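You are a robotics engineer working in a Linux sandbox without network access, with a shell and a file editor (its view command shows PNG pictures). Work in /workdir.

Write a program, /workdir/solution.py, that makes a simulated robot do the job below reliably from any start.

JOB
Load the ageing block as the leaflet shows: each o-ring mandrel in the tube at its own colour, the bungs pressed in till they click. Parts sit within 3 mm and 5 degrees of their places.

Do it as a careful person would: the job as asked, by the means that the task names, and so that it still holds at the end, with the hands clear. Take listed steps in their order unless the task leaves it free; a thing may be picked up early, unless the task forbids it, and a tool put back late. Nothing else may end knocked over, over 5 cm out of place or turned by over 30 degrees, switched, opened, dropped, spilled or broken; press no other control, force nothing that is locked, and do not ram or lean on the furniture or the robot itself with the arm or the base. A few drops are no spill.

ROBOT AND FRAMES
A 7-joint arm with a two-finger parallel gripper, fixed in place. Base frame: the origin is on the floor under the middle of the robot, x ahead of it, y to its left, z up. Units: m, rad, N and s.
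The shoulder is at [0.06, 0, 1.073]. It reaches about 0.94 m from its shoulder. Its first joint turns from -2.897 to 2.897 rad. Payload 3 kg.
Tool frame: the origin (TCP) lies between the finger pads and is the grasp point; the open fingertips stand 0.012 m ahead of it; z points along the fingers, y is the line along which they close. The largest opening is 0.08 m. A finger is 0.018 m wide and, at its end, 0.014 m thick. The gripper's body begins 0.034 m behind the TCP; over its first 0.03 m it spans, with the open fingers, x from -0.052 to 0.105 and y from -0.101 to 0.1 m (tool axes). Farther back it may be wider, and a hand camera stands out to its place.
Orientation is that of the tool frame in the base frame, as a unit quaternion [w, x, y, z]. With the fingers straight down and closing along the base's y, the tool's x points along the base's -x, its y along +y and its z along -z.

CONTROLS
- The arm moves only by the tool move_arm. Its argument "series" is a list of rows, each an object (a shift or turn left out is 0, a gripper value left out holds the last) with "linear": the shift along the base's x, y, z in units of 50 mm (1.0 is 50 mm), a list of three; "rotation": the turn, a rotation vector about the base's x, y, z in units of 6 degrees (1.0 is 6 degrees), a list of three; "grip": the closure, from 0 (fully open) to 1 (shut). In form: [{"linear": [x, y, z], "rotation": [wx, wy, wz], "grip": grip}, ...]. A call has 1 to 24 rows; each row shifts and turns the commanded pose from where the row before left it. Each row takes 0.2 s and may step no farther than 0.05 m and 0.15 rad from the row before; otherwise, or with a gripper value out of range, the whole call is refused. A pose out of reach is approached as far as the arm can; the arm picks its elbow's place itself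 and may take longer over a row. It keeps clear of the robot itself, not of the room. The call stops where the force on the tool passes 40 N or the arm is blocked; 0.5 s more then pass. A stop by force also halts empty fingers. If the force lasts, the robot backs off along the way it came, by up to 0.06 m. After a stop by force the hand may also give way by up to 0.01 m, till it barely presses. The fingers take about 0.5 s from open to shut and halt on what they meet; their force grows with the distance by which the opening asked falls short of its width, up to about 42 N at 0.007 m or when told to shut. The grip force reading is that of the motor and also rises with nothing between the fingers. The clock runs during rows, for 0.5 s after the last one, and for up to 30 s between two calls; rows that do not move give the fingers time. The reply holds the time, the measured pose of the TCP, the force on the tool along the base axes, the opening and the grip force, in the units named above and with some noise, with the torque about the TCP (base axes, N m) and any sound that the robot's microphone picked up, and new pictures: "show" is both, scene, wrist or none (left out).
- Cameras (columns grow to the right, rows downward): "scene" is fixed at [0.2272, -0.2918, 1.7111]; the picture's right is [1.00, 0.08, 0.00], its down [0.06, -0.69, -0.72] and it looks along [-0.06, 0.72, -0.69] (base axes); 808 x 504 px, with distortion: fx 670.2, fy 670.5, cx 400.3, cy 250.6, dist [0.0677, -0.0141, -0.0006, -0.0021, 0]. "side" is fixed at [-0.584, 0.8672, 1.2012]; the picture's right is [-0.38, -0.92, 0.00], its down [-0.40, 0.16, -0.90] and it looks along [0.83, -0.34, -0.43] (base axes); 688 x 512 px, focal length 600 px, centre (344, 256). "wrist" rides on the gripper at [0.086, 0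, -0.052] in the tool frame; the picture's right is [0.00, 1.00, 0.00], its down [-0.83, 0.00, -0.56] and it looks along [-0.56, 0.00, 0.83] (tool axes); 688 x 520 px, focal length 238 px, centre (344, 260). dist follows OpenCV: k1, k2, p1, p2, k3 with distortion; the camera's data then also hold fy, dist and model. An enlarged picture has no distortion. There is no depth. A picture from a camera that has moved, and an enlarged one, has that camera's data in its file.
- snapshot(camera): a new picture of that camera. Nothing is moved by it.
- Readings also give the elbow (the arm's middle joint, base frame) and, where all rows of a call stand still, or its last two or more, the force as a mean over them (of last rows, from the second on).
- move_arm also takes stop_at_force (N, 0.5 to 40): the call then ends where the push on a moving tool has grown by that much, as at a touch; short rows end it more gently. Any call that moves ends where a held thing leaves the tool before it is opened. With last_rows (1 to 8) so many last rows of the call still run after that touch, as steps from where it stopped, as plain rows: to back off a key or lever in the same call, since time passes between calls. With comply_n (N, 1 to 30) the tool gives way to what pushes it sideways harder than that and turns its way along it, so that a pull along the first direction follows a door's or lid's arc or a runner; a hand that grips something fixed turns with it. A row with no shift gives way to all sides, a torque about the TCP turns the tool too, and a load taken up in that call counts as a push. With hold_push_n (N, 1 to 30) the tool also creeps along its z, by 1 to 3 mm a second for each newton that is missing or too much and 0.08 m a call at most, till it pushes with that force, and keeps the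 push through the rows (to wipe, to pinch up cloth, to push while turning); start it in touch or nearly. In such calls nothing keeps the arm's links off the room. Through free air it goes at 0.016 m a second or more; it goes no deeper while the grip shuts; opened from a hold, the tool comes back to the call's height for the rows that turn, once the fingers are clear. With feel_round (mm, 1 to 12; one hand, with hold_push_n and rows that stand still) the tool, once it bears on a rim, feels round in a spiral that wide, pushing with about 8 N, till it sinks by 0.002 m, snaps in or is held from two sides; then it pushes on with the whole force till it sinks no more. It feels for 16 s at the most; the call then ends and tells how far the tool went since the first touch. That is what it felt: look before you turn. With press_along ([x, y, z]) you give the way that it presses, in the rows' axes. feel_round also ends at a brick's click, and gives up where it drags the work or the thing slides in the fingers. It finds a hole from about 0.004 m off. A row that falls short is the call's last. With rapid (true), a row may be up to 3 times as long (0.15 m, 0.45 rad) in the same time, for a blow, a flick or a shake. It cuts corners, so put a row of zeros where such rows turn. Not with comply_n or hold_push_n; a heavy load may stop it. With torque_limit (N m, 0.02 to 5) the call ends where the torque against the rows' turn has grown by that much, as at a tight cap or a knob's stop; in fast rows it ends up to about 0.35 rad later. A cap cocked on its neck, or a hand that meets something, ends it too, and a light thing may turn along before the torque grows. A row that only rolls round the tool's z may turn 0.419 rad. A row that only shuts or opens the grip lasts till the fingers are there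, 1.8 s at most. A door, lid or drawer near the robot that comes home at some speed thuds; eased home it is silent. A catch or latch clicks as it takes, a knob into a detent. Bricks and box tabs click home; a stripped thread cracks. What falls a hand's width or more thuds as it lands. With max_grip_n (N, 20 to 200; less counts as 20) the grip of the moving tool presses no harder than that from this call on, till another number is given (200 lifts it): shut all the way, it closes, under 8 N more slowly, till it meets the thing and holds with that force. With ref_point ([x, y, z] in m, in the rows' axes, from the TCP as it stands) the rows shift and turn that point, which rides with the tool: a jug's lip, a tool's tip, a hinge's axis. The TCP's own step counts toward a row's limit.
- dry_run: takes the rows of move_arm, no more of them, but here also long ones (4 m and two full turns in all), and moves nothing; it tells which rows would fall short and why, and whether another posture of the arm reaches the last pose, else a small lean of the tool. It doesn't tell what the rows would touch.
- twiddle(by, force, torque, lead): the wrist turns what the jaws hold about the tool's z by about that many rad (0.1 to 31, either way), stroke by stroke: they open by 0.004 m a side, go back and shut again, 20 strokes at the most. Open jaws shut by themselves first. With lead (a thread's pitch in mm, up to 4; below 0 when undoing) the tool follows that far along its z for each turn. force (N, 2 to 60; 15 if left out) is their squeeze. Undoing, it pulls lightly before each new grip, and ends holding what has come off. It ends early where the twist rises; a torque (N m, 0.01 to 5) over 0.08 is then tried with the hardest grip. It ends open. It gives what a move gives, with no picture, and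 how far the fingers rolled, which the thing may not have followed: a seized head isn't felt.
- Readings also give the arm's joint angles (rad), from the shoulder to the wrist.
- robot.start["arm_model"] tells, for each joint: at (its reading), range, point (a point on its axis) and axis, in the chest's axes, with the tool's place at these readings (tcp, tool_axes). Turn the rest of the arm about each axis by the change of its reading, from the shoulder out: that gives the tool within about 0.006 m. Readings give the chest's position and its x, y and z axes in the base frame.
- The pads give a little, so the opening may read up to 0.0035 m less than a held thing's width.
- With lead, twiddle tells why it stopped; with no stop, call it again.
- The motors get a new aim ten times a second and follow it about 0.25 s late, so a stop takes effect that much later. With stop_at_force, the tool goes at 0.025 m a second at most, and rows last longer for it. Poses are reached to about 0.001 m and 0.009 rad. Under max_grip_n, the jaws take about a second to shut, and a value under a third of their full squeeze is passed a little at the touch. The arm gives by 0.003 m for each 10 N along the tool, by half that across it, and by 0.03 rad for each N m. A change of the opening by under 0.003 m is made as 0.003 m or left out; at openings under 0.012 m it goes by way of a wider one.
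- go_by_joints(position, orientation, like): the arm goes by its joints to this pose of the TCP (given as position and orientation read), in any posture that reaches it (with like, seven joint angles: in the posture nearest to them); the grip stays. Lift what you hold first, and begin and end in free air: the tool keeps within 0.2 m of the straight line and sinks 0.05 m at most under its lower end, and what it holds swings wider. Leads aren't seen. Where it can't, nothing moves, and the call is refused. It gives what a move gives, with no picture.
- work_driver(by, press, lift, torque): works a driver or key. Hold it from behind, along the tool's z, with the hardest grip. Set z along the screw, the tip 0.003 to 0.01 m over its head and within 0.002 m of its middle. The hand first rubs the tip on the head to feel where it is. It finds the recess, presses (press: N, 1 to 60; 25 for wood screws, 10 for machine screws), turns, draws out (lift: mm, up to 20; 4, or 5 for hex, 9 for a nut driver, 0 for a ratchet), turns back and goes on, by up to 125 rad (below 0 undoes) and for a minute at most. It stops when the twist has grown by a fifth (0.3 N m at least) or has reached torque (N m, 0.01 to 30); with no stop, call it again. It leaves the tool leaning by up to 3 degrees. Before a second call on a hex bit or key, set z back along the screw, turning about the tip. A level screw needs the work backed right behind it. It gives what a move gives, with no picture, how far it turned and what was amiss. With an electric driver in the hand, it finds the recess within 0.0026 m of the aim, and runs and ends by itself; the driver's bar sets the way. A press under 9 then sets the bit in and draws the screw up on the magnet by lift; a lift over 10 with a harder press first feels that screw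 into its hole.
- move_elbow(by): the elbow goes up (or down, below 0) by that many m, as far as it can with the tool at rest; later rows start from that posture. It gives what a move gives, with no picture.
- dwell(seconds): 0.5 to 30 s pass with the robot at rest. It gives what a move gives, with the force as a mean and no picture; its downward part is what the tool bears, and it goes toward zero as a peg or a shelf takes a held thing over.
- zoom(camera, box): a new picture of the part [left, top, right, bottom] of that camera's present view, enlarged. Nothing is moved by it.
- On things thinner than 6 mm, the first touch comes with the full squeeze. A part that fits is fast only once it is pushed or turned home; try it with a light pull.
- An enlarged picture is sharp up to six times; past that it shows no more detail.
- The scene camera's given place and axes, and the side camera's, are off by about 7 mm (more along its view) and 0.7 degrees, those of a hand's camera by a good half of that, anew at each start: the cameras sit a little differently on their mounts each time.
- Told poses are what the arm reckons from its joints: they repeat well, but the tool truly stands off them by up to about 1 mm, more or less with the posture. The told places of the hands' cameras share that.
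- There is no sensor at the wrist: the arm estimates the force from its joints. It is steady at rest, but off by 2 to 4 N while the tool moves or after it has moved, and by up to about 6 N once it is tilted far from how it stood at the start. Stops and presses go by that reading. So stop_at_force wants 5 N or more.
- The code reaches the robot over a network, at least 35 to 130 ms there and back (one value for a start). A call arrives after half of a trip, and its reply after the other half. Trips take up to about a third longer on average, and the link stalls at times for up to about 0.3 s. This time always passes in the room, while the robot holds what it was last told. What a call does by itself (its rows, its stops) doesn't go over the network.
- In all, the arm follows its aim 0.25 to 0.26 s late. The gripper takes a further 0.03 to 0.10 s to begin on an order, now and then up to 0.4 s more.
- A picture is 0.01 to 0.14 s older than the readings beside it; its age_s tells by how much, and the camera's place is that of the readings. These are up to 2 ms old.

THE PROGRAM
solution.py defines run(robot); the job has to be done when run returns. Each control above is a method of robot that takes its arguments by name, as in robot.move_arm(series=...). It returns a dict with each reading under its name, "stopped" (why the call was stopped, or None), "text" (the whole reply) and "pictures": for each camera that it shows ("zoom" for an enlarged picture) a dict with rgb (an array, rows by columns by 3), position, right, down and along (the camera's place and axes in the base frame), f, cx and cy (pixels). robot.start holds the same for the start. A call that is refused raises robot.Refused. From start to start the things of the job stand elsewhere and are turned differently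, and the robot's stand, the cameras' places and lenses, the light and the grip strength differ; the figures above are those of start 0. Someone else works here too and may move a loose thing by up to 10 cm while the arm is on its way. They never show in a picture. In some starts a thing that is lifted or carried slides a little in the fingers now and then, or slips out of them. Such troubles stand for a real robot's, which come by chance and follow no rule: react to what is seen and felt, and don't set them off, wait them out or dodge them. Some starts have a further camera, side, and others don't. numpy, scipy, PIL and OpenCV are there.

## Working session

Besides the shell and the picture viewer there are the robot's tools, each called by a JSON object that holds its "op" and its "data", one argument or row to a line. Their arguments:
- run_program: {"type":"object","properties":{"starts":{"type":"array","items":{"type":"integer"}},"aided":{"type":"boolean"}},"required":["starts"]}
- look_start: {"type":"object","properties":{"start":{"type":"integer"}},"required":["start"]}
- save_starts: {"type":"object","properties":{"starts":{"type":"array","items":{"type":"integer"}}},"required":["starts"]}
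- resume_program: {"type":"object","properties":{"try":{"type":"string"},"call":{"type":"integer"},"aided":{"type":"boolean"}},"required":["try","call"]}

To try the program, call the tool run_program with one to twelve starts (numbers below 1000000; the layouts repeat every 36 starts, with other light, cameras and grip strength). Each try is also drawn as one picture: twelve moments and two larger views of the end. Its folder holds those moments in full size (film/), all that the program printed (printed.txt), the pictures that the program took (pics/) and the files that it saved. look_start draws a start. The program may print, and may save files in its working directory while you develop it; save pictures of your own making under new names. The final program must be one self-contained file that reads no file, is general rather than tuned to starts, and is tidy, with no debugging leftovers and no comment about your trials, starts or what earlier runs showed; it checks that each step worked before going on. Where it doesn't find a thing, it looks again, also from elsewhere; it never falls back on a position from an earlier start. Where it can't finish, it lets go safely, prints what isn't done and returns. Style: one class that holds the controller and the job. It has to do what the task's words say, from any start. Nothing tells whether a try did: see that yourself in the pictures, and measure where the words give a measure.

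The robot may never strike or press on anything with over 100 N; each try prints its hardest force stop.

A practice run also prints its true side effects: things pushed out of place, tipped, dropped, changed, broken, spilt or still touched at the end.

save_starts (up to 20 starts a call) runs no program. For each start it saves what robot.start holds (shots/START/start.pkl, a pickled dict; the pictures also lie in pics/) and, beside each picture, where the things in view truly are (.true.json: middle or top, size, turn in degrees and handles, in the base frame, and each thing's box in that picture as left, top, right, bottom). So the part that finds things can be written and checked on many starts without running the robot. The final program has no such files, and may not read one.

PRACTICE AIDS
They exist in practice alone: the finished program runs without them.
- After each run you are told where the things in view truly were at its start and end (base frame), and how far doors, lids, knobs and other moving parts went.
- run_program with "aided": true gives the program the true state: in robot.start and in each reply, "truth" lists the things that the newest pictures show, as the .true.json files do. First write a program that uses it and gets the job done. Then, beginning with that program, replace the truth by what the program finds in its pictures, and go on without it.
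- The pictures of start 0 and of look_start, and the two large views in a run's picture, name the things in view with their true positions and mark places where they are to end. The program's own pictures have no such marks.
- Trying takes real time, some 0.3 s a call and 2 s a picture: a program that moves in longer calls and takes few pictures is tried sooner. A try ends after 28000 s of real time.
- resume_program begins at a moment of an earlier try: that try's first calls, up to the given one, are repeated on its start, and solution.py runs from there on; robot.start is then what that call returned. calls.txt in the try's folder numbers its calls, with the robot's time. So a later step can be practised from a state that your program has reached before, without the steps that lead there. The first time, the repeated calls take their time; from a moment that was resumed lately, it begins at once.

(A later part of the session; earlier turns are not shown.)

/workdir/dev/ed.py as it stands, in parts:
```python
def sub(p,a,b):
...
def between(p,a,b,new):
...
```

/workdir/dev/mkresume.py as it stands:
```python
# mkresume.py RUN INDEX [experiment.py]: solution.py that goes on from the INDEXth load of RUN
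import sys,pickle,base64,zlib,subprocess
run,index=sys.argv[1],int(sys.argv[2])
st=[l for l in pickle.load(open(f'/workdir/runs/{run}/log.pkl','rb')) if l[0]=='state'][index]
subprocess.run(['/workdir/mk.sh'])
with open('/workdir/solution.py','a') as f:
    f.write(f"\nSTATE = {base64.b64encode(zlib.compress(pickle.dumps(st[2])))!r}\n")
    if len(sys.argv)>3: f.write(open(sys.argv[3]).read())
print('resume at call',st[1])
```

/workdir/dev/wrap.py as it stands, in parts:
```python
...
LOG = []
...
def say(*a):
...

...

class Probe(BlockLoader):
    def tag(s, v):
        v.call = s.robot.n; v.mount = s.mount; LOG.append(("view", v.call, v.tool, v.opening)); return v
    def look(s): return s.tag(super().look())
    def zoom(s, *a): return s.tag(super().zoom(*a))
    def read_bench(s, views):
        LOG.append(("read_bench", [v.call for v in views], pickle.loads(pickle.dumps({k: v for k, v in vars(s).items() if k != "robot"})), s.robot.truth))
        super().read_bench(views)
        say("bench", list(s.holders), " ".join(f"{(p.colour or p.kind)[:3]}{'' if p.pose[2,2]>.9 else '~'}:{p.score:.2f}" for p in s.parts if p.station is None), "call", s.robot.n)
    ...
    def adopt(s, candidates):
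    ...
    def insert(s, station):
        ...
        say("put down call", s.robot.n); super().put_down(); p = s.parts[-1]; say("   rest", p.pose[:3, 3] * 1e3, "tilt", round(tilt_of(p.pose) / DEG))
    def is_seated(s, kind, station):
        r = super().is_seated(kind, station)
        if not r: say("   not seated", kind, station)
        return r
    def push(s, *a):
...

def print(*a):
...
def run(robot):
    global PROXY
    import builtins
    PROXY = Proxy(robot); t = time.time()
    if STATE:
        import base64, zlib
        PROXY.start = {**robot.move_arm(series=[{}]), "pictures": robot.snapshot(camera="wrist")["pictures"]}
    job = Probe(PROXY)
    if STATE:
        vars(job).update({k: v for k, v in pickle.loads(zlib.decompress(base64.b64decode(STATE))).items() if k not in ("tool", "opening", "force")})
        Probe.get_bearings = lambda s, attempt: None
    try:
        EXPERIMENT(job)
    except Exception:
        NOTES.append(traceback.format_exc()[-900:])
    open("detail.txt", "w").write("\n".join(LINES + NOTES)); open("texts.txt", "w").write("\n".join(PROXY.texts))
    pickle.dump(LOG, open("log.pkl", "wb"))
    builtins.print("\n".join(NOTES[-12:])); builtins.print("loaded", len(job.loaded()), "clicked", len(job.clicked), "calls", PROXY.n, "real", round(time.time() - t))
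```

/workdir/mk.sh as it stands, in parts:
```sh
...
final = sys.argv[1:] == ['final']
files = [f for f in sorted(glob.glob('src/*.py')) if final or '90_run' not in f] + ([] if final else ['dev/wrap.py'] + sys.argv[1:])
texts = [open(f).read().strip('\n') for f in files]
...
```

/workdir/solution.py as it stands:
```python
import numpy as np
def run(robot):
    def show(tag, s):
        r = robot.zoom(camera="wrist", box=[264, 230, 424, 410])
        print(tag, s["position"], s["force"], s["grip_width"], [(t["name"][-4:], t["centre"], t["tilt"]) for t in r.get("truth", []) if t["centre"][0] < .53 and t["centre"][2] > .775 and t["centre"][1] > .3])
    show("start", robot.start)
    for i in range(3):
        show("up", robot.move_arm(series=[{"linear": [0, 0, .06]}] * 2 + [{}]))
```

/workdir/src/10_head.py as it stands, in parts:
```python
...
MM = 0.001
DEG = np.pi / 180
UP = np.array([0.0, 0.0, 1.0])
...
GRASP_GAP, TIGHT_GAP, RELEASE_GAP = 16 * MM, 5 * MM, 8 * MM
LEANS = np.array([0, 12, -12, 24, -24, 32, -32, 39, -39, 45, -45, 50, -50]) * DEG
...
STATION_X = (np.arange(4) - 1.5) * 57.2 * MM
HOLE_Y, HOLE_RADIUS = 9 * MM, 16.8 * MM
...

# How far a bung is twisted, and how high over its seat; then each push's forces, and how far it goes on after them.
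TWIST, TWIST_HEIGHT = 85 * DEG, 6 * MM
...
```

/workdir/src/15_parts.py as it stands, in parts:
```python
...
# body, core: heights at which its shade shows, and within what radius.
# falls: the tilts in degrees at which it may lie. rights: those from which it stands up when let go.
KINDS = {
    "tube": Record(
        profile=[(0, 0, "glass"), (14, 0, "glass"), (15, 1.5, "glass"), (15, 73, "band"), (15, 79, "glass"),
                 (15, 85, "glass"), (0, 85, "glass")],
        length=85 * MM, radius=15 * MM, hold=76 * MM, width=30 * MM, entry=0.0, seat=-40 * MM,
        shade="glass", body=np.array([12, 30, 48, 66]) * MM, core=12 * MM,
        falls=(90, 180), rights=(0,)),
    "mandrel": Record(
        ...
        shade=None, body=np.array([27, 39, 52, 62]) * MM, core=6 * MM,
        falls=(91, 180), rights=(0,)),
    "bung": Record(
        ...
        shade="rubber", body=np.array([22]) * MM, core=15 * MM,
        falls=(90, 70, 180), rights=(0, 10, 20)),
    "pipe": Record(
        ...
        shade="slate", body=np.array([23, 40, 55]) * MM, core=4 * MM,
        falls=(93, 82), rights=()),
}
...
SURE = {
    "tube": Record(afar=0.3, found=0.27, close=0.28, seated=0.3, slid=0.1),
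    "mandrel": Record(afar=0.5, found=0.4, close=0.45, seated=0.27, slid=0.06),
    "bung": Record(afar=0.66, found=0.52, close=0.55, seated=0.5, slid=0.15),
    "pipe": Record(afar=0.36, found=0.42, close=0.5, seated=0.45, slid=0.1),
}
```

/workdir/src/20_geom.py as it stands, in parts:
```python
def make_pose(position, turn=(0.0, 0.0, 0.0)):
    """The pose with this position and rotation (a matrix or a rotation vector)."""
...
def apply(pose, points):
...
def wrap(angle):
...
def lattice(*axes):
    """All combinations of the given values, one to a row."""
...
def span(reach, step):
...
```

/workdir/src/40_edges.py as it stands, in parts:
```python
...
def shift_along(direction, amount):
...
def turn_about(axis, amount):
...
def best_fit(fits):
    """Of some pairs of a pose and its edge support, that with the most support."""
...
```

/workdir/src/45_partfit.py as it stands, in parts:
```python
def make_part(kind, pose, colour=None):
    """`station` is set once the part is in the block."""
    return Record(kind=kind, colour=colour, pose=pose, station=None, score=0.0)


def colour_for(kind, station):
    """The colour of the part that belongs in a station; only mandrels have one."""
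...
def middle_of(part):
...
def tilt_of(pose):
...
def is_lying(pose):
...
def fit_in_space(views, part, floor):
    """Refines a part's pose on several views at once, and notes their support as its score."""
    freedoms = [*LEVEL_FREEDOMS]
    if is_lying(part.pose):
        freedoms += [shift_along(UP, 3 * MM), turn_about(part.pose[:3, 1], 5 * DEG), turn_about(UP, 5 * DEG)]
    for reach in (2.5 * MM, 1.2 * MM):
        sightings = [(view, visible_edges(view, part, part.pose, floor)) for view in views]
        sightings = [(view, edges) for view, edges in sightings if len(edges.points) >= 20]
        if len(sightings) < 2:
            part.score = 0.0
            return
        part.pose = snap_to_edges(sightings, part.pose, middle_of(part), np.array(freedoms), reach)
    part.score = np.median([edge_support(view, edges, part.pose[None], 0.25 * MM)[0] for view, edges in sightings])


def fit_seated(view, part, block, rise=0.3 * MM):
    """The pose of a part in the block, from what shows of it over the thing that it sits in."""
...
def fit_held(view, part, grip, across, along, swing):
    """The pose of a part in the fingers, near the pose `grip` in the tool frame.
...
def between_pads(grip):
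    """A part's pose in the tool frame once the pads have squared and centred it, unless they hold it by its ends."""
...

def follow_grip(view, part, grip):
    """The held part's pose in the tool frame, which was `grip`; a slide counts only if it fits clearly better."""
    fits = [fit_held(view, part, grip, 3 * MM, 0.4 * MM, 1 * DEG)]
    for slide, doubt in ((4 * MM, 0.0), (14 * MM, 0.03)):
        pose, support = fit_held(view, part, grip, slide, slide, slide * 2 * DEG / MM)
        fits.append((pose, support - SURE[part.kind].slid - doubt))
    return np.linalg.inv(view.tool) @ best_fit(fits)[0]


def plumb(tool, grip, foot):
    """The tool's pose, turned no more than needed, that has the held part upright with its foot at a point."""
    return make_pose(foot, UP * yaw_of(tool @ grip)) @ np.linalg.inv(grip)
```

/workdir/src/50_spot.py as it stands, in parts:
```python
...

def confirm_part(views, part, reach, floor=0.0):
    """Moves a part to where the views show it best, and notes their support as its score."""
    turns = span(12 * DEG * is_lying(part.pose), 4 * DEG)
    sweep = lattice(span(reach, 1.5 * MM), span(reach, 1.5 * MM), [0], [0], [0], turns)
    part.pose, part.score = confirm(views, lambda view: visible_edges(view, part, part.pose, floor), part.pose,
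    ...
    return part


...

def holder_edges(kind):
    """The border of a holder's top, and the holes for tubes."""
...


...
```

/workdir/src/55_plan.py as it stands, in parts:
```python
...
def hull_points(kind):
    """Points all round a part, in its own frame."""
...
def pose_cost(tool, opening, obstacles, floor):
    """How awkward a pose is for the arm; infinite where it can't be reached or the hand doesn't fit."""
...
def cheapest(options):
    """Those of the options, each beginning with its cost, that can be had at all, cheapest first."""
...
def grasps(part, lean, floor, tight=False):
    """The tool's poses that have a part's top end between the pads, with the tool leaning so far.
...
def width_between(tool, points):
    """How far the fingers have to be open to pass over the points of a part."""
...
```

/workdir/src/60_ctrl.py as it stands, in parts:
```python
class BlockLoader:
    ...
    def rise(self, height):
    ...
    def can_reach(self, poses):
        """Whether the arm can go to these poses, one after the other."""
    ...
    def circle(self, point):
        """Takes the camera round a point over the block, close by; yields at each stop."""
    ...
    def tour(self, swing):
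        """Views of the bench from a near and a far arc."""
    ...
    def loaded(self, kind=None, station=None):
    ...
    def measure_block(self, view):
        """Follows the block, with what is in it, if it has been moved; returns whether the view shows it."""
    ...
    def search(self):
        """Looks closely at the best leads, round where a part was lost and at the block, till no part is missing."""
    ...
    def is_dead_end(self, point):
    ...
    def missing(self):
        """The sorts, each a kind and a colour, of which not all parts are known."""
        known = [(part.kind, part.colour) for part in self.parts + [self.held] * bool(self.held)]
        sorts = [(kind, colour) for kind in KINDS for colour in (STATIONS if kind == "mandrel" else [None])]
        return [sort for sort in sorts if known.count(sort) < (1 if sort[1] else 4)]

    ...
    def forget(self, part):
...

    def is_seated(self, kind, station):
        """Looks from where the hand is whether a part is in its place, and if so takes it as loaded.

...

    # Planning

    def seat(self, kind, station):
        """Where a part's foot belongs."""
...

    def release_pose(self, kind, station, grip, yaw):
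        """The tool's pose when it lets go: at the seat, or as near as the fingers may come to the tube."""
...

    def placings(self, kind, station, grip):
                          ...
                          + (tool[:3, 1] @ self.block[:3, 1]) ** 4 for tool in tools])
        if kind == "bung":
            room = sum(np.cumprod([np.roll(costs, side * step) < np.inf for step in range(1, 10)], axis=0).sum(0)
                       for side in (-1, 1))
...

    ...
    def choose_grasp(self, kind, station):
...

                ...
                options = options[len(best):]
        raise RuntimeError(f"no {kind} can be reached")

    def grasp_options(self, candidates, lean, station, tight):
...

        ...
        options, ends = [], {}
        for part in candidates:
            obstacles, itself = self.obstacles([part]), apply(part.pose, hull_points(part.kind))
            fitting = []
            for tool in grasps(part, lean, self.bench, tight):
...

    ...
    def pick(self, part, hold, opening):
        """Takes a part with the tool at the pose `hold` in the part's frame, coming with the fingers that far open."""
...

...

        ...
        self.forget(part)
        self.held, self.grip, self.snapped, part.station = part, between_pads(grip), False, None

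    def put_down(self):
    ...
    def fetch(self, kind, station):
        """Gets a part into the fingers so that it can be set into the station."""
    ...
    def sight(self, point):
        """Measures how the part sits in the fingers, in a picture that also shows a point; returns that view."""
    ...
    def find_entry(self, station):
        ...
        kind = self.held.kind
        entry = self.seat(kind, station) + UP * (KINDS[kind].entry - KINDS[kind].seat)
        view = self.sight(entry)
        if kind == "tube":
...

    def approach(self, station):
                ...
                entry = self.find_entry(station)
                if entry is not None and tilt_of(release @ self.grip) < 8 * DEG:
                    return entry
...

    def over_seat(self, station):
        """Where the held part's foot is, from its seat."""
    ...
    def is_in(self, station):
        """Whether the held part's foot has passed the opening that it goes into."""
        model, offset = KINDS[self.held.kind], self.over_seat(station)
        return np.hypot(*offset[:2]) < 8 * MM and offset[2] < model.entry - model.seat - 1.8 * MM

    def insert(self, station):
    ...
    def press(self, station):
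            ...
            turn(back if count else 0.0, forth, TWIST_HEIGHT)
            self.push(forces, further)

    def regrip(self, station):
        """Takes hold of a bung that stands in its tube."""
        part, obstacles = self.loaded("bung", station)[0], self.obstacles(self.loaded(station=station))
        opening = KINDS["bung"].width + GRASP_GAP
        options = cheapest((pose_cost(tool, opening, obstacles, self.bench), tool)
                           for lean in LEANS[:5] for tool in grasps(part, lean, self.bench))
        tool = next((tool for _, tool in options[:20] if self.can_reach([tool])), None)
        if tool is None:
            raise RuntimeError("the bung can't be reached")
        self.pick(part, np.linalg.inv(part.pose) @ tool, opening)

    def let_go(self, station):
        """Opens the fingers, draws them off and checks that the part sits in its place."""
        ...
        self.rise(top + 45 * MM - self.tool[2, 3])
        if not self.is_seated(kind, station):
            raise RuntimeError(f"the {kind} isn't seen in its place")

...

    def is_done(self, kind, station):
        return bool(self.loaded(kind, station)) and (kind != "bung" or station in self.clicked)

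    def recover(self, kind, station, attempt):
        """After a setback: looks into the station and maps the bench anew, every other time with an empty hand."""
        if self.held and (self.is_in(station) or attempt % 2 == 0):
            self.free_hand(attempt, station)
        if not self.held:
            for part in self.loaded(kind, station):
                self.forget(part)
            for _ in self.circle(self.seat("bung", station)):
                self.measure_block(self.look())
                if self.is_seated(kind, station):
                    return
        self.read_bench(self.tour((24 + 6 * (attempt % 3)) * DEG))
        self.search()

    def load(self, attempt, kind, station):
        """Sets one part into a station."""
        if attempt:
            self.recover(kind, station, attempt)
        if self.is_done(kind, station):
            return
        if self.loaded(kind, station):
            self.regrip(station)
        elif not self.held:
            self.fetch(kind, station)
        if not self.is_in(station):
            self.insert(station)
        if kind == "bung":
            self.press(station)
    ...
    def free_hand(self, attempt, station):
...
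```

```bash
cd /workdir; python3 - <<'E'
import sys; sys.path.insert(0,'dev')
from ed import *
P='src/45_partfit.py'
between(P,'def follow_grip(','def plumb(','''def follow_grip(view, part, grip):
    """The held part's pose in the tool frame, which was `grip`. A slide, and a swing still more, has to be clear."""
    fits = [fit_held(view, part, grip, 3 * MM, 0.4 * MM, 0.0)]
    for across, along, swing, doubt in ((4, 14, 0, 0.0), (4, 4, 8, 0.04), (14, 14, 28, 0.07)):
        pose, support = fit_held(view, part, grip, across * MM, along * MM, swing * DEG)
        fits.append((pose, support - SURE[part.kind].slid - doubt))
    return np.linalg.inv(view.tool) @ best_fit(fits)[0]


''')
sub(P,'''    """`station` is set once the part is in the block."""
    return Record(kind=kind, colour=colour, pose=pose, station=None, score=0.0)''',
'''    """`station` is set once the part is in the block, and `home` once it sits there as it should."""
    return Record(kind=kind, colour=colour, pose=pose, station=None, home=False, out_of_reach=False, score=0.0)''')
sub(P,'''    if is_lying(part.pose):
        freedoms += [shift_along(UP, 3 * MM), turn_about(part.pose[:3, 1], 5 * DEG), turn_about(UP, 5 * DEG)]
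''','''    if is_lying(part.pose) or part.station is not None:
        freedoms += [shift_along(UP, 3 * MM), *(turn_about(axis, 5 * DEG) for axis in part.pose[:3, :2].T)]
''')
S='src/50_spot.py'
sub(S,'def confirm_part(views, part, reach, floor=0.0):','def confirm_part(views, part, reach, floor=0.0, rise=0.0):')
sub(S,'sweep = lattice(span(reach, 1.5 * MM), span(reach, 1.5 * MM), [0], [0], [0], turns)','sweep = lattice(span(reach, 1.5 * MM), span(reach, 1.5 * MM), span(rise, 2 * MM), [0], [0], turns)')
sub(S,'def holder_edges(kind):','''def spot_askew(views, kind, station, entry):
    """The likeliest pose of a part that stands high or askew in an opening, as a part with its edge support."""
    model, parts = KINDS[kind], []
    sunk = (model.entry - model.seat) / 2
    step = 2.5 * MM / (model.length - sunk)
    for turn in lattice(span(model.askew * DEG, step), span(model.askew * DEG, step), [0]):
        if np.linalg.norm(turn) < model.askew * DEG:
            part = make_part(kind, make_pose(entry, turn) @ make_pose(-UP * sunk))
            part.station = station
            parts.append(confirm_part(views, part, 4.5 * MM, entry[2], sunk))
    parts = sorted(parts, key=lambda part: -part.score)[:5]
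    for part in parts:
        fit_in_space(views, part, entry[2])
    return max(parts, key=lambda part: part.score)


def holder_edges(kind):''')
K='src/15_parts.py'
sub(K,'''# falls: the tilts in degrees at which it may lie. rights: those from which it stands up when let go.
''','''# falls: the tilts in degrees at which it may lie. rights: those from which it stands up when let go.
# askew: the tilt up to which it may get stuck in its opening.
''')
s=open(K).read()
s=s.replace("falls=(90, 180), rights=(0,))","falls=(90, 180), rights=(0,), askew=0)").replace("falls=(91, 180), rights=(0,))","falls=(91, 180), rights=(0,), askew=0)").replace("rights=(0, 10, 20))","rights=(0, 10, 20), askew=55)").replace("rights=())","rights=(), askew=22)")
open(K,'w').write(s)

sub(C,'''        """The sorts, each a kind and a colour, of which not all parts are known."""
        known = [(part.kind, part.colour) for part in self.parts + [self.held] * bool(self.held)]
''','''        """The sorts, each a kind and a colour, of which not all parts are known and at hand."""
        known = [(part.kind, part.colour) for part in self.parts + [self.held] * bool(self.held)
                 if not part.out_of_reach]
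''')
sub(C,'''        raise RuntimeError(f"no {kind} can be reached")''','''        for part in candidates:
            part.out_of_reach = True
        raise RuntimeError(f"no {kind} can be reached")''')
between(C,'    def is_seated(self, kind, station):','    # Planning','''    def zoom_on_seat(self, kind, station):
        return self.zoom(self.seat(kind, station) + UP * (KINDS[kind].length - 20 * MM), 45 * MM)

    def is_seated(self, view, kind, station):
        """Whether a view shows a part in its place; if so it is taken as loaded.

        A bung counts as soon as it stands in the tube's mouth, but is home only once it has clicked.
        """
        model, proud = KINDS[kind], 6 * MM * (kind == "bung" and station not in self.clicked)
        part = make_part(kind, make_pose(self.seat(kind, station) + UP * proud), colour_for(kind, station))
        pose, support = fit_seated(view, part, self.block, 2 * MM + proud)
        offset = (pose - part.pose)[:3, 3]
        if support < SURE[kind].seated or np.hypot(*offset[:2]) > 6 * MM or abs(offset[2]) > 3 * MM + proud:
            return False
        part.pose = make_pose([*apply(pose, UP * model.length)[:2], (pose if proud else part.pose)[2, 3]])
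        part.station, part.home = station, not proud
        self.parts.append(part)
        return True

    def is_at_station(self, kind, station):
        """Looks from several sides whether a part is in a station, be it askew; if so it is taken as loaded."""
        views = []
        for part in self.loaded(kind, station):
            self.forget(part)
        for _ in self.circle(self.seat("bung", station)):
            self.measure_block(self.look())
            views.append(self.zoom_on_seat(kind, station))
            if self.is_seated(views[-1], kind, station):
                return True
        if not KINDS[kind].askew:
            return False
        part = spot_askew(views, kind, station, self.opening_for(kind, station))
        if part.score > SURE[kind].found and not self.is_dead_end(middle_of(part)):
            self.parts.append(part)
        return bool(self.loaded(kind, station))

''')
sub(C,'''    def release_pose(self''','''    def opening_for(self, kind, station):
        """The middle of the rim that a part's foot has to pass."""
        return apply(self.block, [STATION_X[station], HOLE_Y, KINDS[kind].entry])

    def release_pose(self''')
sub(C,'''        entry = self.seat(kind, station) + UP * (KINDS[kind].entry - KINDS[kind].seat)
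''','''        entry = self.opening_for(kind, station)
''')
sub(C,'''        self.held, self.grip, self.snapped, part.station = part, between_pads(grip), False, None
''','''        part.station, part.out_of_reach = None, False
        self.held, self.grip, self.snapped = part, between_pads(grip), False
''')
sub(C,'''        """Whether the held part's foot has passed the opening that it goes into."""
        model, offset = KINDS[self.held.kind], self.over_seat(station)
        return np.hypot(*offset[:2]) < 8 * MM and offset[2] < model.entry - model.seat - 1.8 * MM
''','''        """Whether the held part is upright, and its foot has passed the opening that it goes into."""
        model, offset = KINDS[self.held.kind], self.over_seat(station)
        return (np.hypot(*offset[:2]) < 8 * MM and offset[2] < model.entry - model.seat - 1.8 * MM
                and tilt_of(self.tool @ self.grip) < ASKEW)
''')
sub(C,'tilt_of(release @ self.grip) < 8 * DEG:','tilt_of(release @ self.grip) < ASKEW:')
sub(C,'''            self.push(forces, further)

''','''            self.push(forces, further)
            if not self.snapped:
                self.check_upright()

    def check_upright(self):
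        """Draws the held bung out of the tube again if the push has tipped it in the fingers."""
        grip = self.grip
        self.sight(self.tool[:3, 3])
        if tilt_of(self.tool @ self.grip) > ASKEW:
            self.rise(20 * MM)
            raise RuntimeError("the bung tipped in the tube's mouth")
        self.grip = grip

''')
between(C,'    def regrip(self, station):','    def let_go(','''    def regrip(self, part):
        """Takes hold of a part that is in a station but not home, if it can be with the pads along its tilt."""
        obstacles = self.obstacles(self.loaded(station=part.station))
        itself, options = apply(part.pose, hull_points(part.kind)), []
        for tool in [tool for lean in LEANS[:5] for tool in grasps(part, lean, self.bench)]:
            opening = width_between(tool, itself) + GRASP_GAP
            skew = 30 * (tool[:3, 1] @ part.pose[:3, 2]) ** 2
            options.append((pose_cost(tool, opening, obstacles, self.bench) + skew, tool, opening))
        for _, tool, opening in cheapest(options)[:20]:
            if self.can_reach([tool]):
                self.pick(part, np.linalg.inv(part.pose) @ tool, opening)
                return
        raise RuntimeError(f"the {part.kind} can't be reached")

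''')
sub(C,'''        if not self.is_seated(kind, station):
            raise RuntimeError(f"the {kind} isn't seen''','''        if not self.is_seated(self.zoom_on_seat(kind, station), kind, station):
            raise RuntimeError(f"the {kind} isn't seen''')
between(C,'    def is_done(self','        if kind == "bung":\n            self.press','''    def is_done(self, kind, station):
        return any(part.home for part in self.loaded(kind, station))

    def recover(self, kind, station, attempt):
        """After a setback: looks into the station and maps the bench anew, every other time with an empty hand.

        Where searching goes on in vain, the best leads are once taken on trust; picking checks them from close by.
        """
        if self.held and (self.is_in(station) or attempt % 2 == 0):
            self.free_hand(attempt, station)
        if not self.held and self.is_at_station(kind, station):
            return
        self.read_bench(self.tour((24 + 6 * (attempt % 3)) * DEG))
        self.search()
        if attempt == 3:
            self.adopt(lead for lead in self.leads if lead.score > 0.8 * SURE[lead.kind].afar)

    def load(self, attempt, kind, station):
        """Sets one part into a station."""
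        if attempt:
            self.recover(kind, station, attempt)
        if self.is_done(kind, station):
            return
        if self.loaded(kind, station):
            self.regrip(self.loaded(kind, station)[0])
        elif not self.held:
            self.fetch(kind, station)
        if kind != "bung" or not self.is_in(station):
            self.insert(station)
''')
sub('src/10_head.py','''# How far a bung is twisted''','''# The tilt from which a part is too far from upright to go in.
ASKEW = 8 * DEG

# How far a bung is twisted''')
W='dev/wrap.py'
sub(W,'''    def is_seated(s, kind, station):
        r = super().is_seated(kind, station)
''','''    def check_upright(s):
        g = s.grip; n = len(LOG)
        try: super().check_upright()
        finally: say("   upright?", " ".join(f"{l[-1]:.2f}/{tilt_of(l[-2]) / DEG:.0f}" for l in LOG[n:] if l[0] == "fit_held"))
    def is_seated(s, view, kind, station):
        r = super().is_seated(view, kind, station)
''')
sub(W,'''class Probe(BlockLoader):''','''_askew = spot_askew
def spot_askew(views, kind, station, entry):
    t = time.time(); p = _askew(views, kind, station, entry)
    LOG.append(("askew", [v.call for v in views], kind, station, entry))
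    say("   askew", kind, station, round(p.score, 2), "foot-entry", (p.pose[:3, 3] - entry) * 1e3, "tilt", round(tilt_of(p.pose) / DEG), "middle", middle_of(p) * 1e3, "s", round(time.time() - t, 1))
    return p

class Probe(BlockLoader):''')
sub(W,'''        Probe.get_bearings = lambda''','''        for p in job.parts: vars(p).setdefault("home", p.station is not None); vars(p).setdefault("out_of_reach", False)
        Probe.get_bearings = lambda''')
E
cat > dev/x_cocked.py <<'E'

def EXPERIMENT(job):
    kind, station = CASE
    job.parts = [p for p in job.parts if not (p.kind == kind and p.station is None)]
    for attempt in range(1, 6):
        try:
            job.load(attempt, kind, station); break
        except RuntimeError as e:
            print("Setback:", e)
E
python3 - <<'E'
import pickle
for r in ('047_start31','047_start186'):
    print([(i,l[3],l[4]) for i,l in enumerate(l for l in pickle.load(open(f'/workdir/runs/{r}/log.pkl','rb')) if l[0]=='state') if l[4]==3])
E
(cat dev/x_cocked.py; echo 'CASE=("bung",3)') > /tmp/x1.py; python3 dev/mkresume.py 047_start31 11 /tmp/x1.py
```

```text
[(3, 'tube', 3), (7, 'mandrel', 3), (11, 'bung', 3), (15, 'pipe', 3)]
[(3, 'tube', 3), (7, 'mandrel', 3), (11, 'bung', 3), (15, 'pipe', 3)]
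2102 solution.py
resume at call 290
```

{"op": "resume_program", "data": {
  "try": "045_start31",
  "call": 346
}}

```text
start 31: the program ran to its end; ended at 980 s after 249 calls; force stops 0; side effects: none; picture: runs/054_start31/film.png
truly, at the start (base frame, m): ageing block middle [0.571, 0.291, 0.757], turned 126.0 degrees; ageing tube middle [0.38, 0.498, 0.772], turned 58.0 degrees; ageing tube middle [0.358, 0.413, 0.772], turned -14.0 degrees; ageing tube middle [0.526, 0.573, 0.776], turned 30.0 degrees; ageing tube middle [0.558, 0.517, 0.776], turned 30.0 degrees; o-ring mandrel middle [0.562, 0.073, 0.762], turned -142.0 degrees; o-ring mandrel middle [0.458, -0.014, 0.762], turned 10.0 degrees; o-ring mandrel middle [0.468, 0.032, 0.762], turned -101.0 degrees; o-ring mandrel middle [0.399, -0.05, 0.762], turned 101.0 degrees; vent pipe middle [0.462, 0.143, 0.766], turned -1.0 degrees; vent pipe middle [0.461, 0.097, 0.766], turned -1.0 degrees; vent pipe middle [0.508, 0.141, 0.766], turned -1.0 degrees; vent pipe middle [0.507, 0.095, 0.766], turned -1.0 degrees; bored bung middle [0.415, 0.384, 0.742], turned -16.0 degrees; bored bung middle [0.389, 0.289, 0.742], turned -146.0 degrees; bored bung middle [0.4, 0.189, 0.742], turned -179.0 degrees
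truly, at the end (base frame, m): ageing block middle [0.571, 0.291, 0.757], turned 126.0 degrees; ageing tube middle [0.613, 0.216, 0.787], turned 62.0 degrees; ageing tube middle [0.58, 0.263, 0.787], turned -25.0 degrees; ageing tube middle [0.547, 0.309, 0.787], turned 114.0 degrees; ageing tube middle [0.513, 0.354, 0.787], turned 164.0 degrees; o-ring mandrel middle [0.614, 0.217, 0.781], turned -125.0 degrees; o-ring mandrel middle [0.58, 0.263, 0.781], turned 11.0 degrees; o-ring mandrel middle [0.547, 0.308, 0.781], turned 65.0 degrees; o-ring mandrel middle [0.513, 0.355, 0.781], turned -104.0 degrees; vent pipe middle [0.462, 0.143, 0.766], turned -1.0 degrees; vent pipe middle [0.461, 0.097, 0.766], turned -1.0 degrees; vent pipe middle [0.508, 0.141, 0.766], turned -1.0 degrees; vent pipe middle [0.507, 0.095, 0.766], turned -1.0 degrees; bored bung middle [0.547, 0.309, 0.83], turned 114.0 degrees; bored bung middle [0.58, 0.263, 0.83], turned -115.0 degrees; bored bung middle [0.387, 0.283, 0.744], turned -140.0 degrees
[98] Setback: the bung won't go in
[146] Setback: no bung is to be seen
[181] Setback: a bung isn't where it was
[215] Setback: no bung is to be seen
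[247] Setback: no bung is to be seen
loaded 11 clicked 3 calls 247 real 600
```

```bash
cd /workdir; grep -v "elbow\|block#" runs/054_start31/detail.txt | cut -c1-200 | awk '/held#/{h++; if(h>16) next} {print}' | head -100
```

```text
   bung#5 0.38 dfoot [-0.3 -2.7  1.3] dtop [-0.3 -2.7  1.3]
   not seated bung 3
   bung#9 0.44 dfoot [ 1.  -3.3  0.7] dtop [ 1.  -3.3  0.7]
   not seated bung 3
   bung#13 0.30 dfoot [-1.7  0.4 -8.7] dtop [-1.7  0.4 -8.7]
   not seated bung 3
   askew bung 3 0.8 foot-entry [-1.9  8.   0.4] tilt 47 middle [514.  355.2 839.2] s 9.6
   bung#17 0.78 dfoot [-0.1  0.1  0.3] dtop [-0.   0.1  0.3]
   bung#21 0.81 dfoot [ 0.6 -0.2  0.4] dtop [ 0.5 -0.3  0.4]
   held#27 0.12 dfoot [-0.9 -0.   0.6] dtop [-0.9 -0.   0.6]
   held#27 0.19 dfoot [-1.6  0.   4.9] dtop [-1.6  0.   4.9]
   held#27 0.21 dfoot [-0.8  0.   4.3] dtop [-0.8  0.   4.3]
   held#27 0.19 dfoot [21.7  0.  -3.6] dtop [13.6  0.   5.2]
   tube#27 0.52 dfoot [-0.3 -0.7  0. ] dtop [-0.3 -0.8  0. ]
   held#29 0.14 dfoot [ 2.4  0.  -1.6] dtop [ 2.4  0.  -1.6]
   held#29 0.18 dfoot [ 4.3 -0.   8.1] dtop [ 4.3 -0.   8.1]
   held#29 0.21 dfoot [ 7.4  0.  -0.6] dtop [4.3 0.  1.9]
   held#29 0.25 dfoot [4.5 0.  9.3] dtop [10.   0.   6.7]
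   pushed: from 12.0 [-0.  0.  3.]
   pushed 8 foot z 12.7 turn -58 snapped False Fmax 7.5
   held#39 0.15 dfoot [ 2.5 -0.  -1.6] dtop [ 2.5 -0.  -1.6]
   held#39 0.19 dfoot [3.2 0.  8.5] dtop [3.2 0.  8.5]
   held#39 0.21 dfoot [7.1 0.  0.4] dtop [3.9 0.  2.8]
   held#39 0.26 dfoot [20.9 -0.  -1.6] dtop [15.  -0.   3.7]
   pushed: from 12.6 [-2.  0.  3.]
   pushed 8 foot z 13.2 turn -58 snapped False Fmax 7.4
   held#47 0.18 dfoot [ 2.4 -0.  -1.6] dtop [ 2.4 -0.  -1.6]
   held#47 0.19 dfoot [ 4.6  0.  12.5] dtop [ 4.6  0.  12.5]
   held#47 0.23 dfoot [ 7.   0.  -1.4] dtop [3.8 0.  1. ]
   held#47 0.25 dfoot [ 7.1  0.  10.5] dtop [ 5.5  0.  11.7]
   pushed: from 16.2 [-1.  1.  2.]
   pushed 8 foot z 16.7 turn -58 snapped False Fmax 8.4
   pushed: from 14.3 [0. 1. 4.]
   pushed 8 foot z 14.9 turn -58 snapped False Fmax 6.9
   pushed: from 17.1 [-0. -1.  2.]
   pushed 8 foot z 18.3 turn -58 snapped False Fmax 9.2
   pushed: from 17.2 [-0.  0.  4.]
   pushed 8 foot z 19.0 turn -57 snapped False Fmax 6.8
   pushed: from 13.4 [0. 0. 3.]
   pushed 8 foot z 13.8 turn -57 snapped False Fmax 7.0
   pushed: from 16.9 [0. 1. 2.]
   pushed 8 foot z 17.7 turn -57 snapped False Fmax 7.3
!! Setback: the bung won't go in
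put down call 98
   rest [378.5 276.5 730.7] tilt 0
   bung#110 0.20 dfoot [-2.3 -2.2 -8.4] dtop [-2.3 -2.2 -8.4]
   not seated bung 3
   bung#114 0.15 dfoot [ 0.8 -1.7 -7.9] dtop [ 0.8 -1.7 -7.9]
   not seated bung 3
   bung#118 0.22 dfoot [-2.7  0.8 -8.1] dtop [-2.7  0.9 -8.1]
   not seated bung 3
   askew bung 3 0.21 foot-entry [ 0.   7.1 -8.2] tilt 47 middle [509.2 354.5 830.7] s 9.4
bench ['tube', 'pipe'] pip:0.52 pip:0.48 pip:0.45 pip:0.43 call 130
   lead bung 0.65 [388.9 284.2 746. ] tilt 70 yaw -92
   lead bung 0.59 [388.9 284.2 742.7] tilt 180 yaw 0
   lead bung 0.57 [387.4 284.2 746. ] tilt 70 yaw -84
   lead bung 0.56 [385.9 279.7 742.7] tilt 0 yaw 0
inspect [388.9 284.2 730.7] missing [('bung', None)]
   -> False calls 130 138 s 18
inspect [570.4 291.7 730.7] missing [('bung', None)]
   -> False calls 138 146 s 15
!! Setback: no bung is to be seen
   bung#149 0.21 dfoot [-2.3 -2.2 -8.5] dtop [-2.3 -2.2 -8.5]
   not seated bung 3
   bung#152 0.14 dfoot [-2.1 -2.4 -8.1] dtop [-2.1 -2.4 -8.1]
   not seated bung 3
   bung#156 0.21 dfoot [-2.3  0.  -8.1] dtop [-2.3  0.  -8.1]
   not seated bung 3
   askew bung 3 0.21 foot-entry [  1.4   7.  -10.1] tilt 47 middle [510.6 354.5 828.8] s 9.8
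bench ['tube', 'pipe'] pip:0.51 pip:0.49 pip:0.48 pip:0.47 call 169
   lead bung 0.72 [388.8 284.  746. ] tilt 70 yaw -96
   lead bung 0.63 [388.8 284.  742.7] tilt 180 yaw 0
   lead bung 0.62 [387.3 284.  746. ] tilt 70 yaw -84
   lead bung 0.61 [387.3 279.5 742.7] tilt 0 yaw 0
inspect [570.3 291.5 730.7] missing [('bung', None)]
   -> False calls 169 177 s 19
bung 3 tilt 70 call 178 t 827.7: at [390. 295. 742.] turn 44 lean 24 hold [ 0.  0. 25.] open 49 plan s 2.9
!! Setback: a bung isn't where it was
   bung#184 0.19 dfoot [-1.5 -1.4 -8. ] dtop [-1.5 -1.4 -8. ]
   not seated bung 3
   bung#187 0.15 dfoot [ 0.1 -2.2 -7.3] dtop [ 0.1 -2.2 -7.3]
   not seated bung 3
   bung#192 0.22 dfoot [-2.8  0.8 -8.1] dtop [-2.8  0.8 -8.1]
   not seated bung 3
   askew bung 3 0.21 foot-entry [  2.8   7.2 -10.4] tilt 51 middle [511.8 354.6 827.9] s 8.9
bench ['tube', 'pipe'] pip:0.51 pip:0.48 pip:0.44 pip:0.44 call 207
   lead bung 0.67 [388.7 282.5 746. ] tilt 70 yaw -96
   lead bung 0.67 [388.8 282.5 746. ] tilt 70 yaw -96
   lead bung 0.62 [388.7 282.5 742.7] tilt 180 yaw 0
   lead bung 0.58 [387.2 279.5 742.7] tilt 0 yaw 0
inspect [570.2 291.5 730.7] missing [('bung', None)]
   -> False calls 207 215 s 18
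!! Setback: no bung is to be seen
   bung#218 0.20 dfoot [-2.4 -0.7 -7.7] dtop [-2.4 -0.7 -7.7]
   not seated bung 3
   bung#221 0.16 dfoot [-0.9 -2.3 -7.9] dtop [-0.9 -2.3 -7.9]
   not seated bung 3
   bung#225 0.21 dfoot [-2.8  0.8 -8.1] dtop [-2.8  0.8 -8.1]
   not seated bung 3
   askew bung 3 0.21 foot-entry [ 1.3  7.1 -9.7] tilt 48 middle [510.5 354.4 829.1] s 9.8
```

```bash
cd /workdir && ls && wc -l src/* && cat mk.sh && cat src/10_head* src/15_parts*
```

```text
dev
final_v1.py
final_v2.py
lay.py
mk.sh
pics
runs
shots
solution.py
src
src_old1
src_old2
src_old3
src_old4
src_old5
src_old6
start0
    96 src/10_head.py
    51 src/15_parts.py
    56 src/20_geom.py
    93 src/30_view.py
    60 src/35_hand.py
   224 src/40_edges.py
   211 src/45_partfit.py
   227 src/50_spot.py
   139 src/55_plan.py
   798 src/60_ctrl.py
     2 src/90_run.py
  1957 total
#!/bin/bash
cd /workdir
python3 - "$@" <<'P'
import glob, sys
final = sys.argv[1:] == ['final']
files = [f for f in sorted(glob.glob('src/*.py')) if final or '90_run' not in f] + ([] if final else ['dev/wrap.py'] + sys.argv[1:])
texts = [open(f).read().strip('\n') for f in files]
open('solution.py', 'w').write('\n\n\n'.join(texts) + '\n')
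P
python3 -m pyflakes solution.py 2>/dev/null; python3 -c "import ast;ast.parse(open('solution.py').read())"; wc -l solution.py
"""Loads the tube ageing block: tubes, mandrels by colour, bungs, vent pipes.

Everything is located with the hand camera, which is first calibrated on the block.
Parts are found by their colours and measured by fitting their outlines to edges.
Grasps and paths are chosen against a model of the hand and of what stands on the bench.
A pose is a 4 x 4 matrix; a part's frame has its origin in the foot and z along its axis.
"""
import functools
import itertools
from types import SimpleNamespace as Record

import cv2
import numpy as np
from scipy.optimize import least_squares
from scipy.spatial.transform import Rotation

MM = 0.001
DEG = np.pi / 180
UP = np.array([0.0, 0.0, 1.0])

# The robot.
SHOULDER = np.array([0.06, 0.0, 1.073])
CAMERA_MOUNT = np.array([0.086, 0.0, -0.052])
FULL_OPENING = 80 * MM
FINGERTIP, FINGER_WIDTH = 12 * MM, 18 * MM
WRIST_BEHIND, WRIST_ASIDE = 0.207, 0.088
WRIST_NEAREST, WRIST_REACH = 0.213, 0.705
WRIST_RANGE = (-100 * DEG, 190 * DEG)
ROW_SHIFT, ROW_TURN = 35 * MM, 0.12
GRASP_GAP, TIGHT_GAP, RELEASE_GAP = 16 * MM, 5 * MM, 8 * MM
LEANS = np.array([0, 12, -12, 24, -24, 32, -32, 39, -39, 45, -45, 50, -50]) * DEG

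# The bench's height only guides the first look; the views from above clear the leaflet by this height.
USUAL_BENCH_HEIGHT = 0.73
OVERHEAD = 0.31

# The block; its frame lies in the middle of its top, with x along the stations.
STATIONS = ("red", "black", "blue", "green")
BLOCK_SIZE = np.array([240, 75, 55]) * MM
STATION_X = (np.arange(4) - 1.5) * 57.2 * MM
HOLE_Y, HOLE_RADIUS = 9 * MM, 16.8 * MM
PATCH_Y, PATCH_SIZE = -23.5 * MM, np.array([38, 19]) * MM

# The leaflet's face: width, length up the slope, lean from the vertical.
LEAFLET_WIDTH, LEAFLET_LENGTH, LEAFLET_LEAN = 0.425, 0.303, 30 * DEG

# Which way each material's logarithmic RGB differs from a neutral grey.
TINTS = {
    "red": (0.8, -0.35, -0.45),
    "green": (-0.45, 0.8, -0.35),
    "blue": (-0.7, 0.0, 0.7),
    "black": (-0.4, -0.4, -0.4),
    "rubber": (0.6, 0.2, -0.8),
    "glass": (-0.8, 0.55, 0.25),
    "band": (0.5, 0.0, -0.5),
    "plain": (0.0, 0.0, 0.0),
}

# Colours as they differ from the bench's: brightness, red over green, yellow over blue; and their spread.
SHADE_AXES = np.array([[1 / 3, 1 / 3, 1 / 3], [1, -1, 0], [0.5, 0.5, -1]], np.float32)
SHADES = {
    "bench": ((-0.05, 0.0, 0.0), (0.2, 0.035, 0.045)),
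    "card": ((-0.2, 0.075, 0.135), (0.5, 0.04, 0.055)),
    "slate": ((-0.6, 0.02, 0.04), (0.3, 0.04, 0.045)),
    "glass": ((-0.55, -0.16, 0.02), (0.4, 0.07, 0.08)),
    "rubber": ((-0.25, 0.18, 0.44), (0.35, 0.08, 0.14)),
    "red": ((-0.8, 0.65, 0.52), (0.7, 0.25, 0.22)),
    "green": ((-0.9, -0.35, 0.2), (0.6, 0.17, 0.11)),
    "blue": ((-0.8, -0.22, -0.43), (0.6, 0.14, 0.2)),
    "black": ((-1.6, 0.05, 0.06), (0.55, 0.1, 0.1)),
}

# The square holders of tubes and pipes, each with four holes; `floor` is the height of a part's foot in a hole.
HOLDERS = {
    "tube": Record(width=110 * MM, pitch=62 * MM, floor=4 * MM),
    "pipe": Record(width=70 * MM, pitch=46 * MM, floor=5 * MM),
}
HOLDER_HEIGHT = 22 * MM

# The grid on which views of the bench are compared.
CELL = 3 * MM

# The sideways nudges to try in setting a part in, along the tool's x and y.
NUDGES = np.array([(0, 0), (0, 0), (2, 0), (-2, 0), (0, 2), (0, -2), (4, 0), (-4, 0)]) * MM

# The tilt from which a part is too far from upright to go in.
ASKEW = 8 * DEG

# How far a bung is twisted, and how high over its seat; then each push's forces, and how far it goes on after them.
TWIST, TWIST_HEIGHT = 85 * DEG, 6 * MM
PUSHES = (((16, 25), 0.0), ((16, 25, 30), 0.0), ((16, 25, 30), 2 * MM), ((16, 25, 30), 3.5 * MM))

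# The share of its width that a bung keeps where it gives in the grip.
BUNG_SQUASH = 0.81


def o_ring(height):
    """Profile corners of one ring on a mandrel, and of the stem above it."""
    corners = [(9 + 2.4 * np.sin(angle), height - 2.4 * np.cos(angle), "own") for angle in np.arange(-1, 8) * 30 * DEG]
    return [(6.8, height - 1, "own"), *corners, (6.8, height + 1, "plain")]


# The parts are turned shapes, listed in the leaflet's order. A profile runs from the foot to the top:
# radius and height in mm, and the material from there on ("own" is a mandrel's colour).
# hold, width: how far from the foot the fingers take it, and how wide it is there.
# entry, seat: over the block's top, the rim that the foot passes and where the foot ends up.
# body, core: heights at which its shade shows, and within what radius.
# falls: the tilts in degrees at which it may lie. rights: those from which it stands up when let go.
# askew: the tilt up to which it may get stuck in its opening.
KINDS = {
    "tube": Record(
        profile=[(0, 0, "glass"), (14, 0, "glass"), (15, 1.5, "glass"), (15, 73, "band"), (15, 79, "glass"),
                 (15, 85, "glass"), (0, 85, "glass")],
        length=85 * MM, radius=15 * MM, hold=76 * MM, width=30 * MM, entry=0.0, seat=-40 * MM,
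        shade="glass", body=np.array([12, 30, 48, 66]) * MM, core=12 * MM,
        falls=(90, 180), rights=(0,), askew=0),
    "mandrel": Record(
        profile=[(0, 0, "plain"), (11, 0, "plain"), (12, 1, "plain"), (12, 4.5, "plain"), (6.8, 4.5, "plain"),
                 *o_ring(14.5), *o_ring(26.5), *o_ring(38.5), (6.8, 48, "own"), (6.95, 48.2, "own"),
                 (6.95, 63, "own"), (6.05, 64, "own"), (0, 64, "own")],
        length=64 * MM, radius=12 * MM, hold=62 * MM, width=14 * MM, entry=45 * MM, seat=-36 * MM,
        shade=None, body=np.array([27, 39, 52, 62]) * MM, core=6 * MM,
        falls=(91, 180), rights=(0,), askew=0),
    "bung": Record(
        profile=[(0, 0, "rubber"), (11, 0, "rubber"), (12.7, 6, "rubber"), (12.7, 12.5, "rubber"),
                 (16.5, 12.5, "rubber"), (16.5, 23, "rubber"), (15.6, 24, "rubber"), (5.65, 24, "rubber"),
                 (4.4, 20, "rubber"), (4.4, 5, "rubber"), (0, 5, "rubber")],
        length=24 * MM, radius=16.5 * MM, hold=22 * MM, width=33 * MM, entry=45 * MM, seat=33 * MM,
        shade="rubber", body=np.array([22]) * MM, core=15 * MM,
        falls=(90, 70, 180), rights=(0, 10, 20), askew=55),
    "pipe": Record(
        profile=[(0, 0, "plain"), (3.2, 0, "plain"), (4, 1.2, "plain"), (4, 17, "plain"), (7, 17, "plain"),
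                 (7, 28, "plain"), (4, 28, "plain"), (4, 62, "plain"), (2.9, 62, "black"), (2.9, 50, "black"),
                 (0, 50, "black")],
        length=62 * MM, radius=7 * MM, hold=52 * MM, width=8 * MM, entry=57 * MM, seat=40 * MM,
        shade="slate", body=np.array([23, 40, 55]) * MM, core=4 * MM,
        falls=(93, 82), rights=(), askew=22),
}

# The least edge support for a part seen from afar, in a search, from close by and in its seat;
# and by how much another pose in the fingers has to fit better to count as a slide.
SURE = {
    "tube": Record(afar=0.3, found=0.27, close=0.28, seated=0.3, slid=0.1),
    "mandrel": Record(afar=0.5, found=0.4, close=0.45, seated=0.27, slid=0.06),
    "bung": Record(afar=0.66, found=0.52, close=0.55, seated=0.5, slid=0.15),
    "pipe": Record(afar=0.36, found=0.42, close=0.5, seated=0.45, slid=0.1),
}
```

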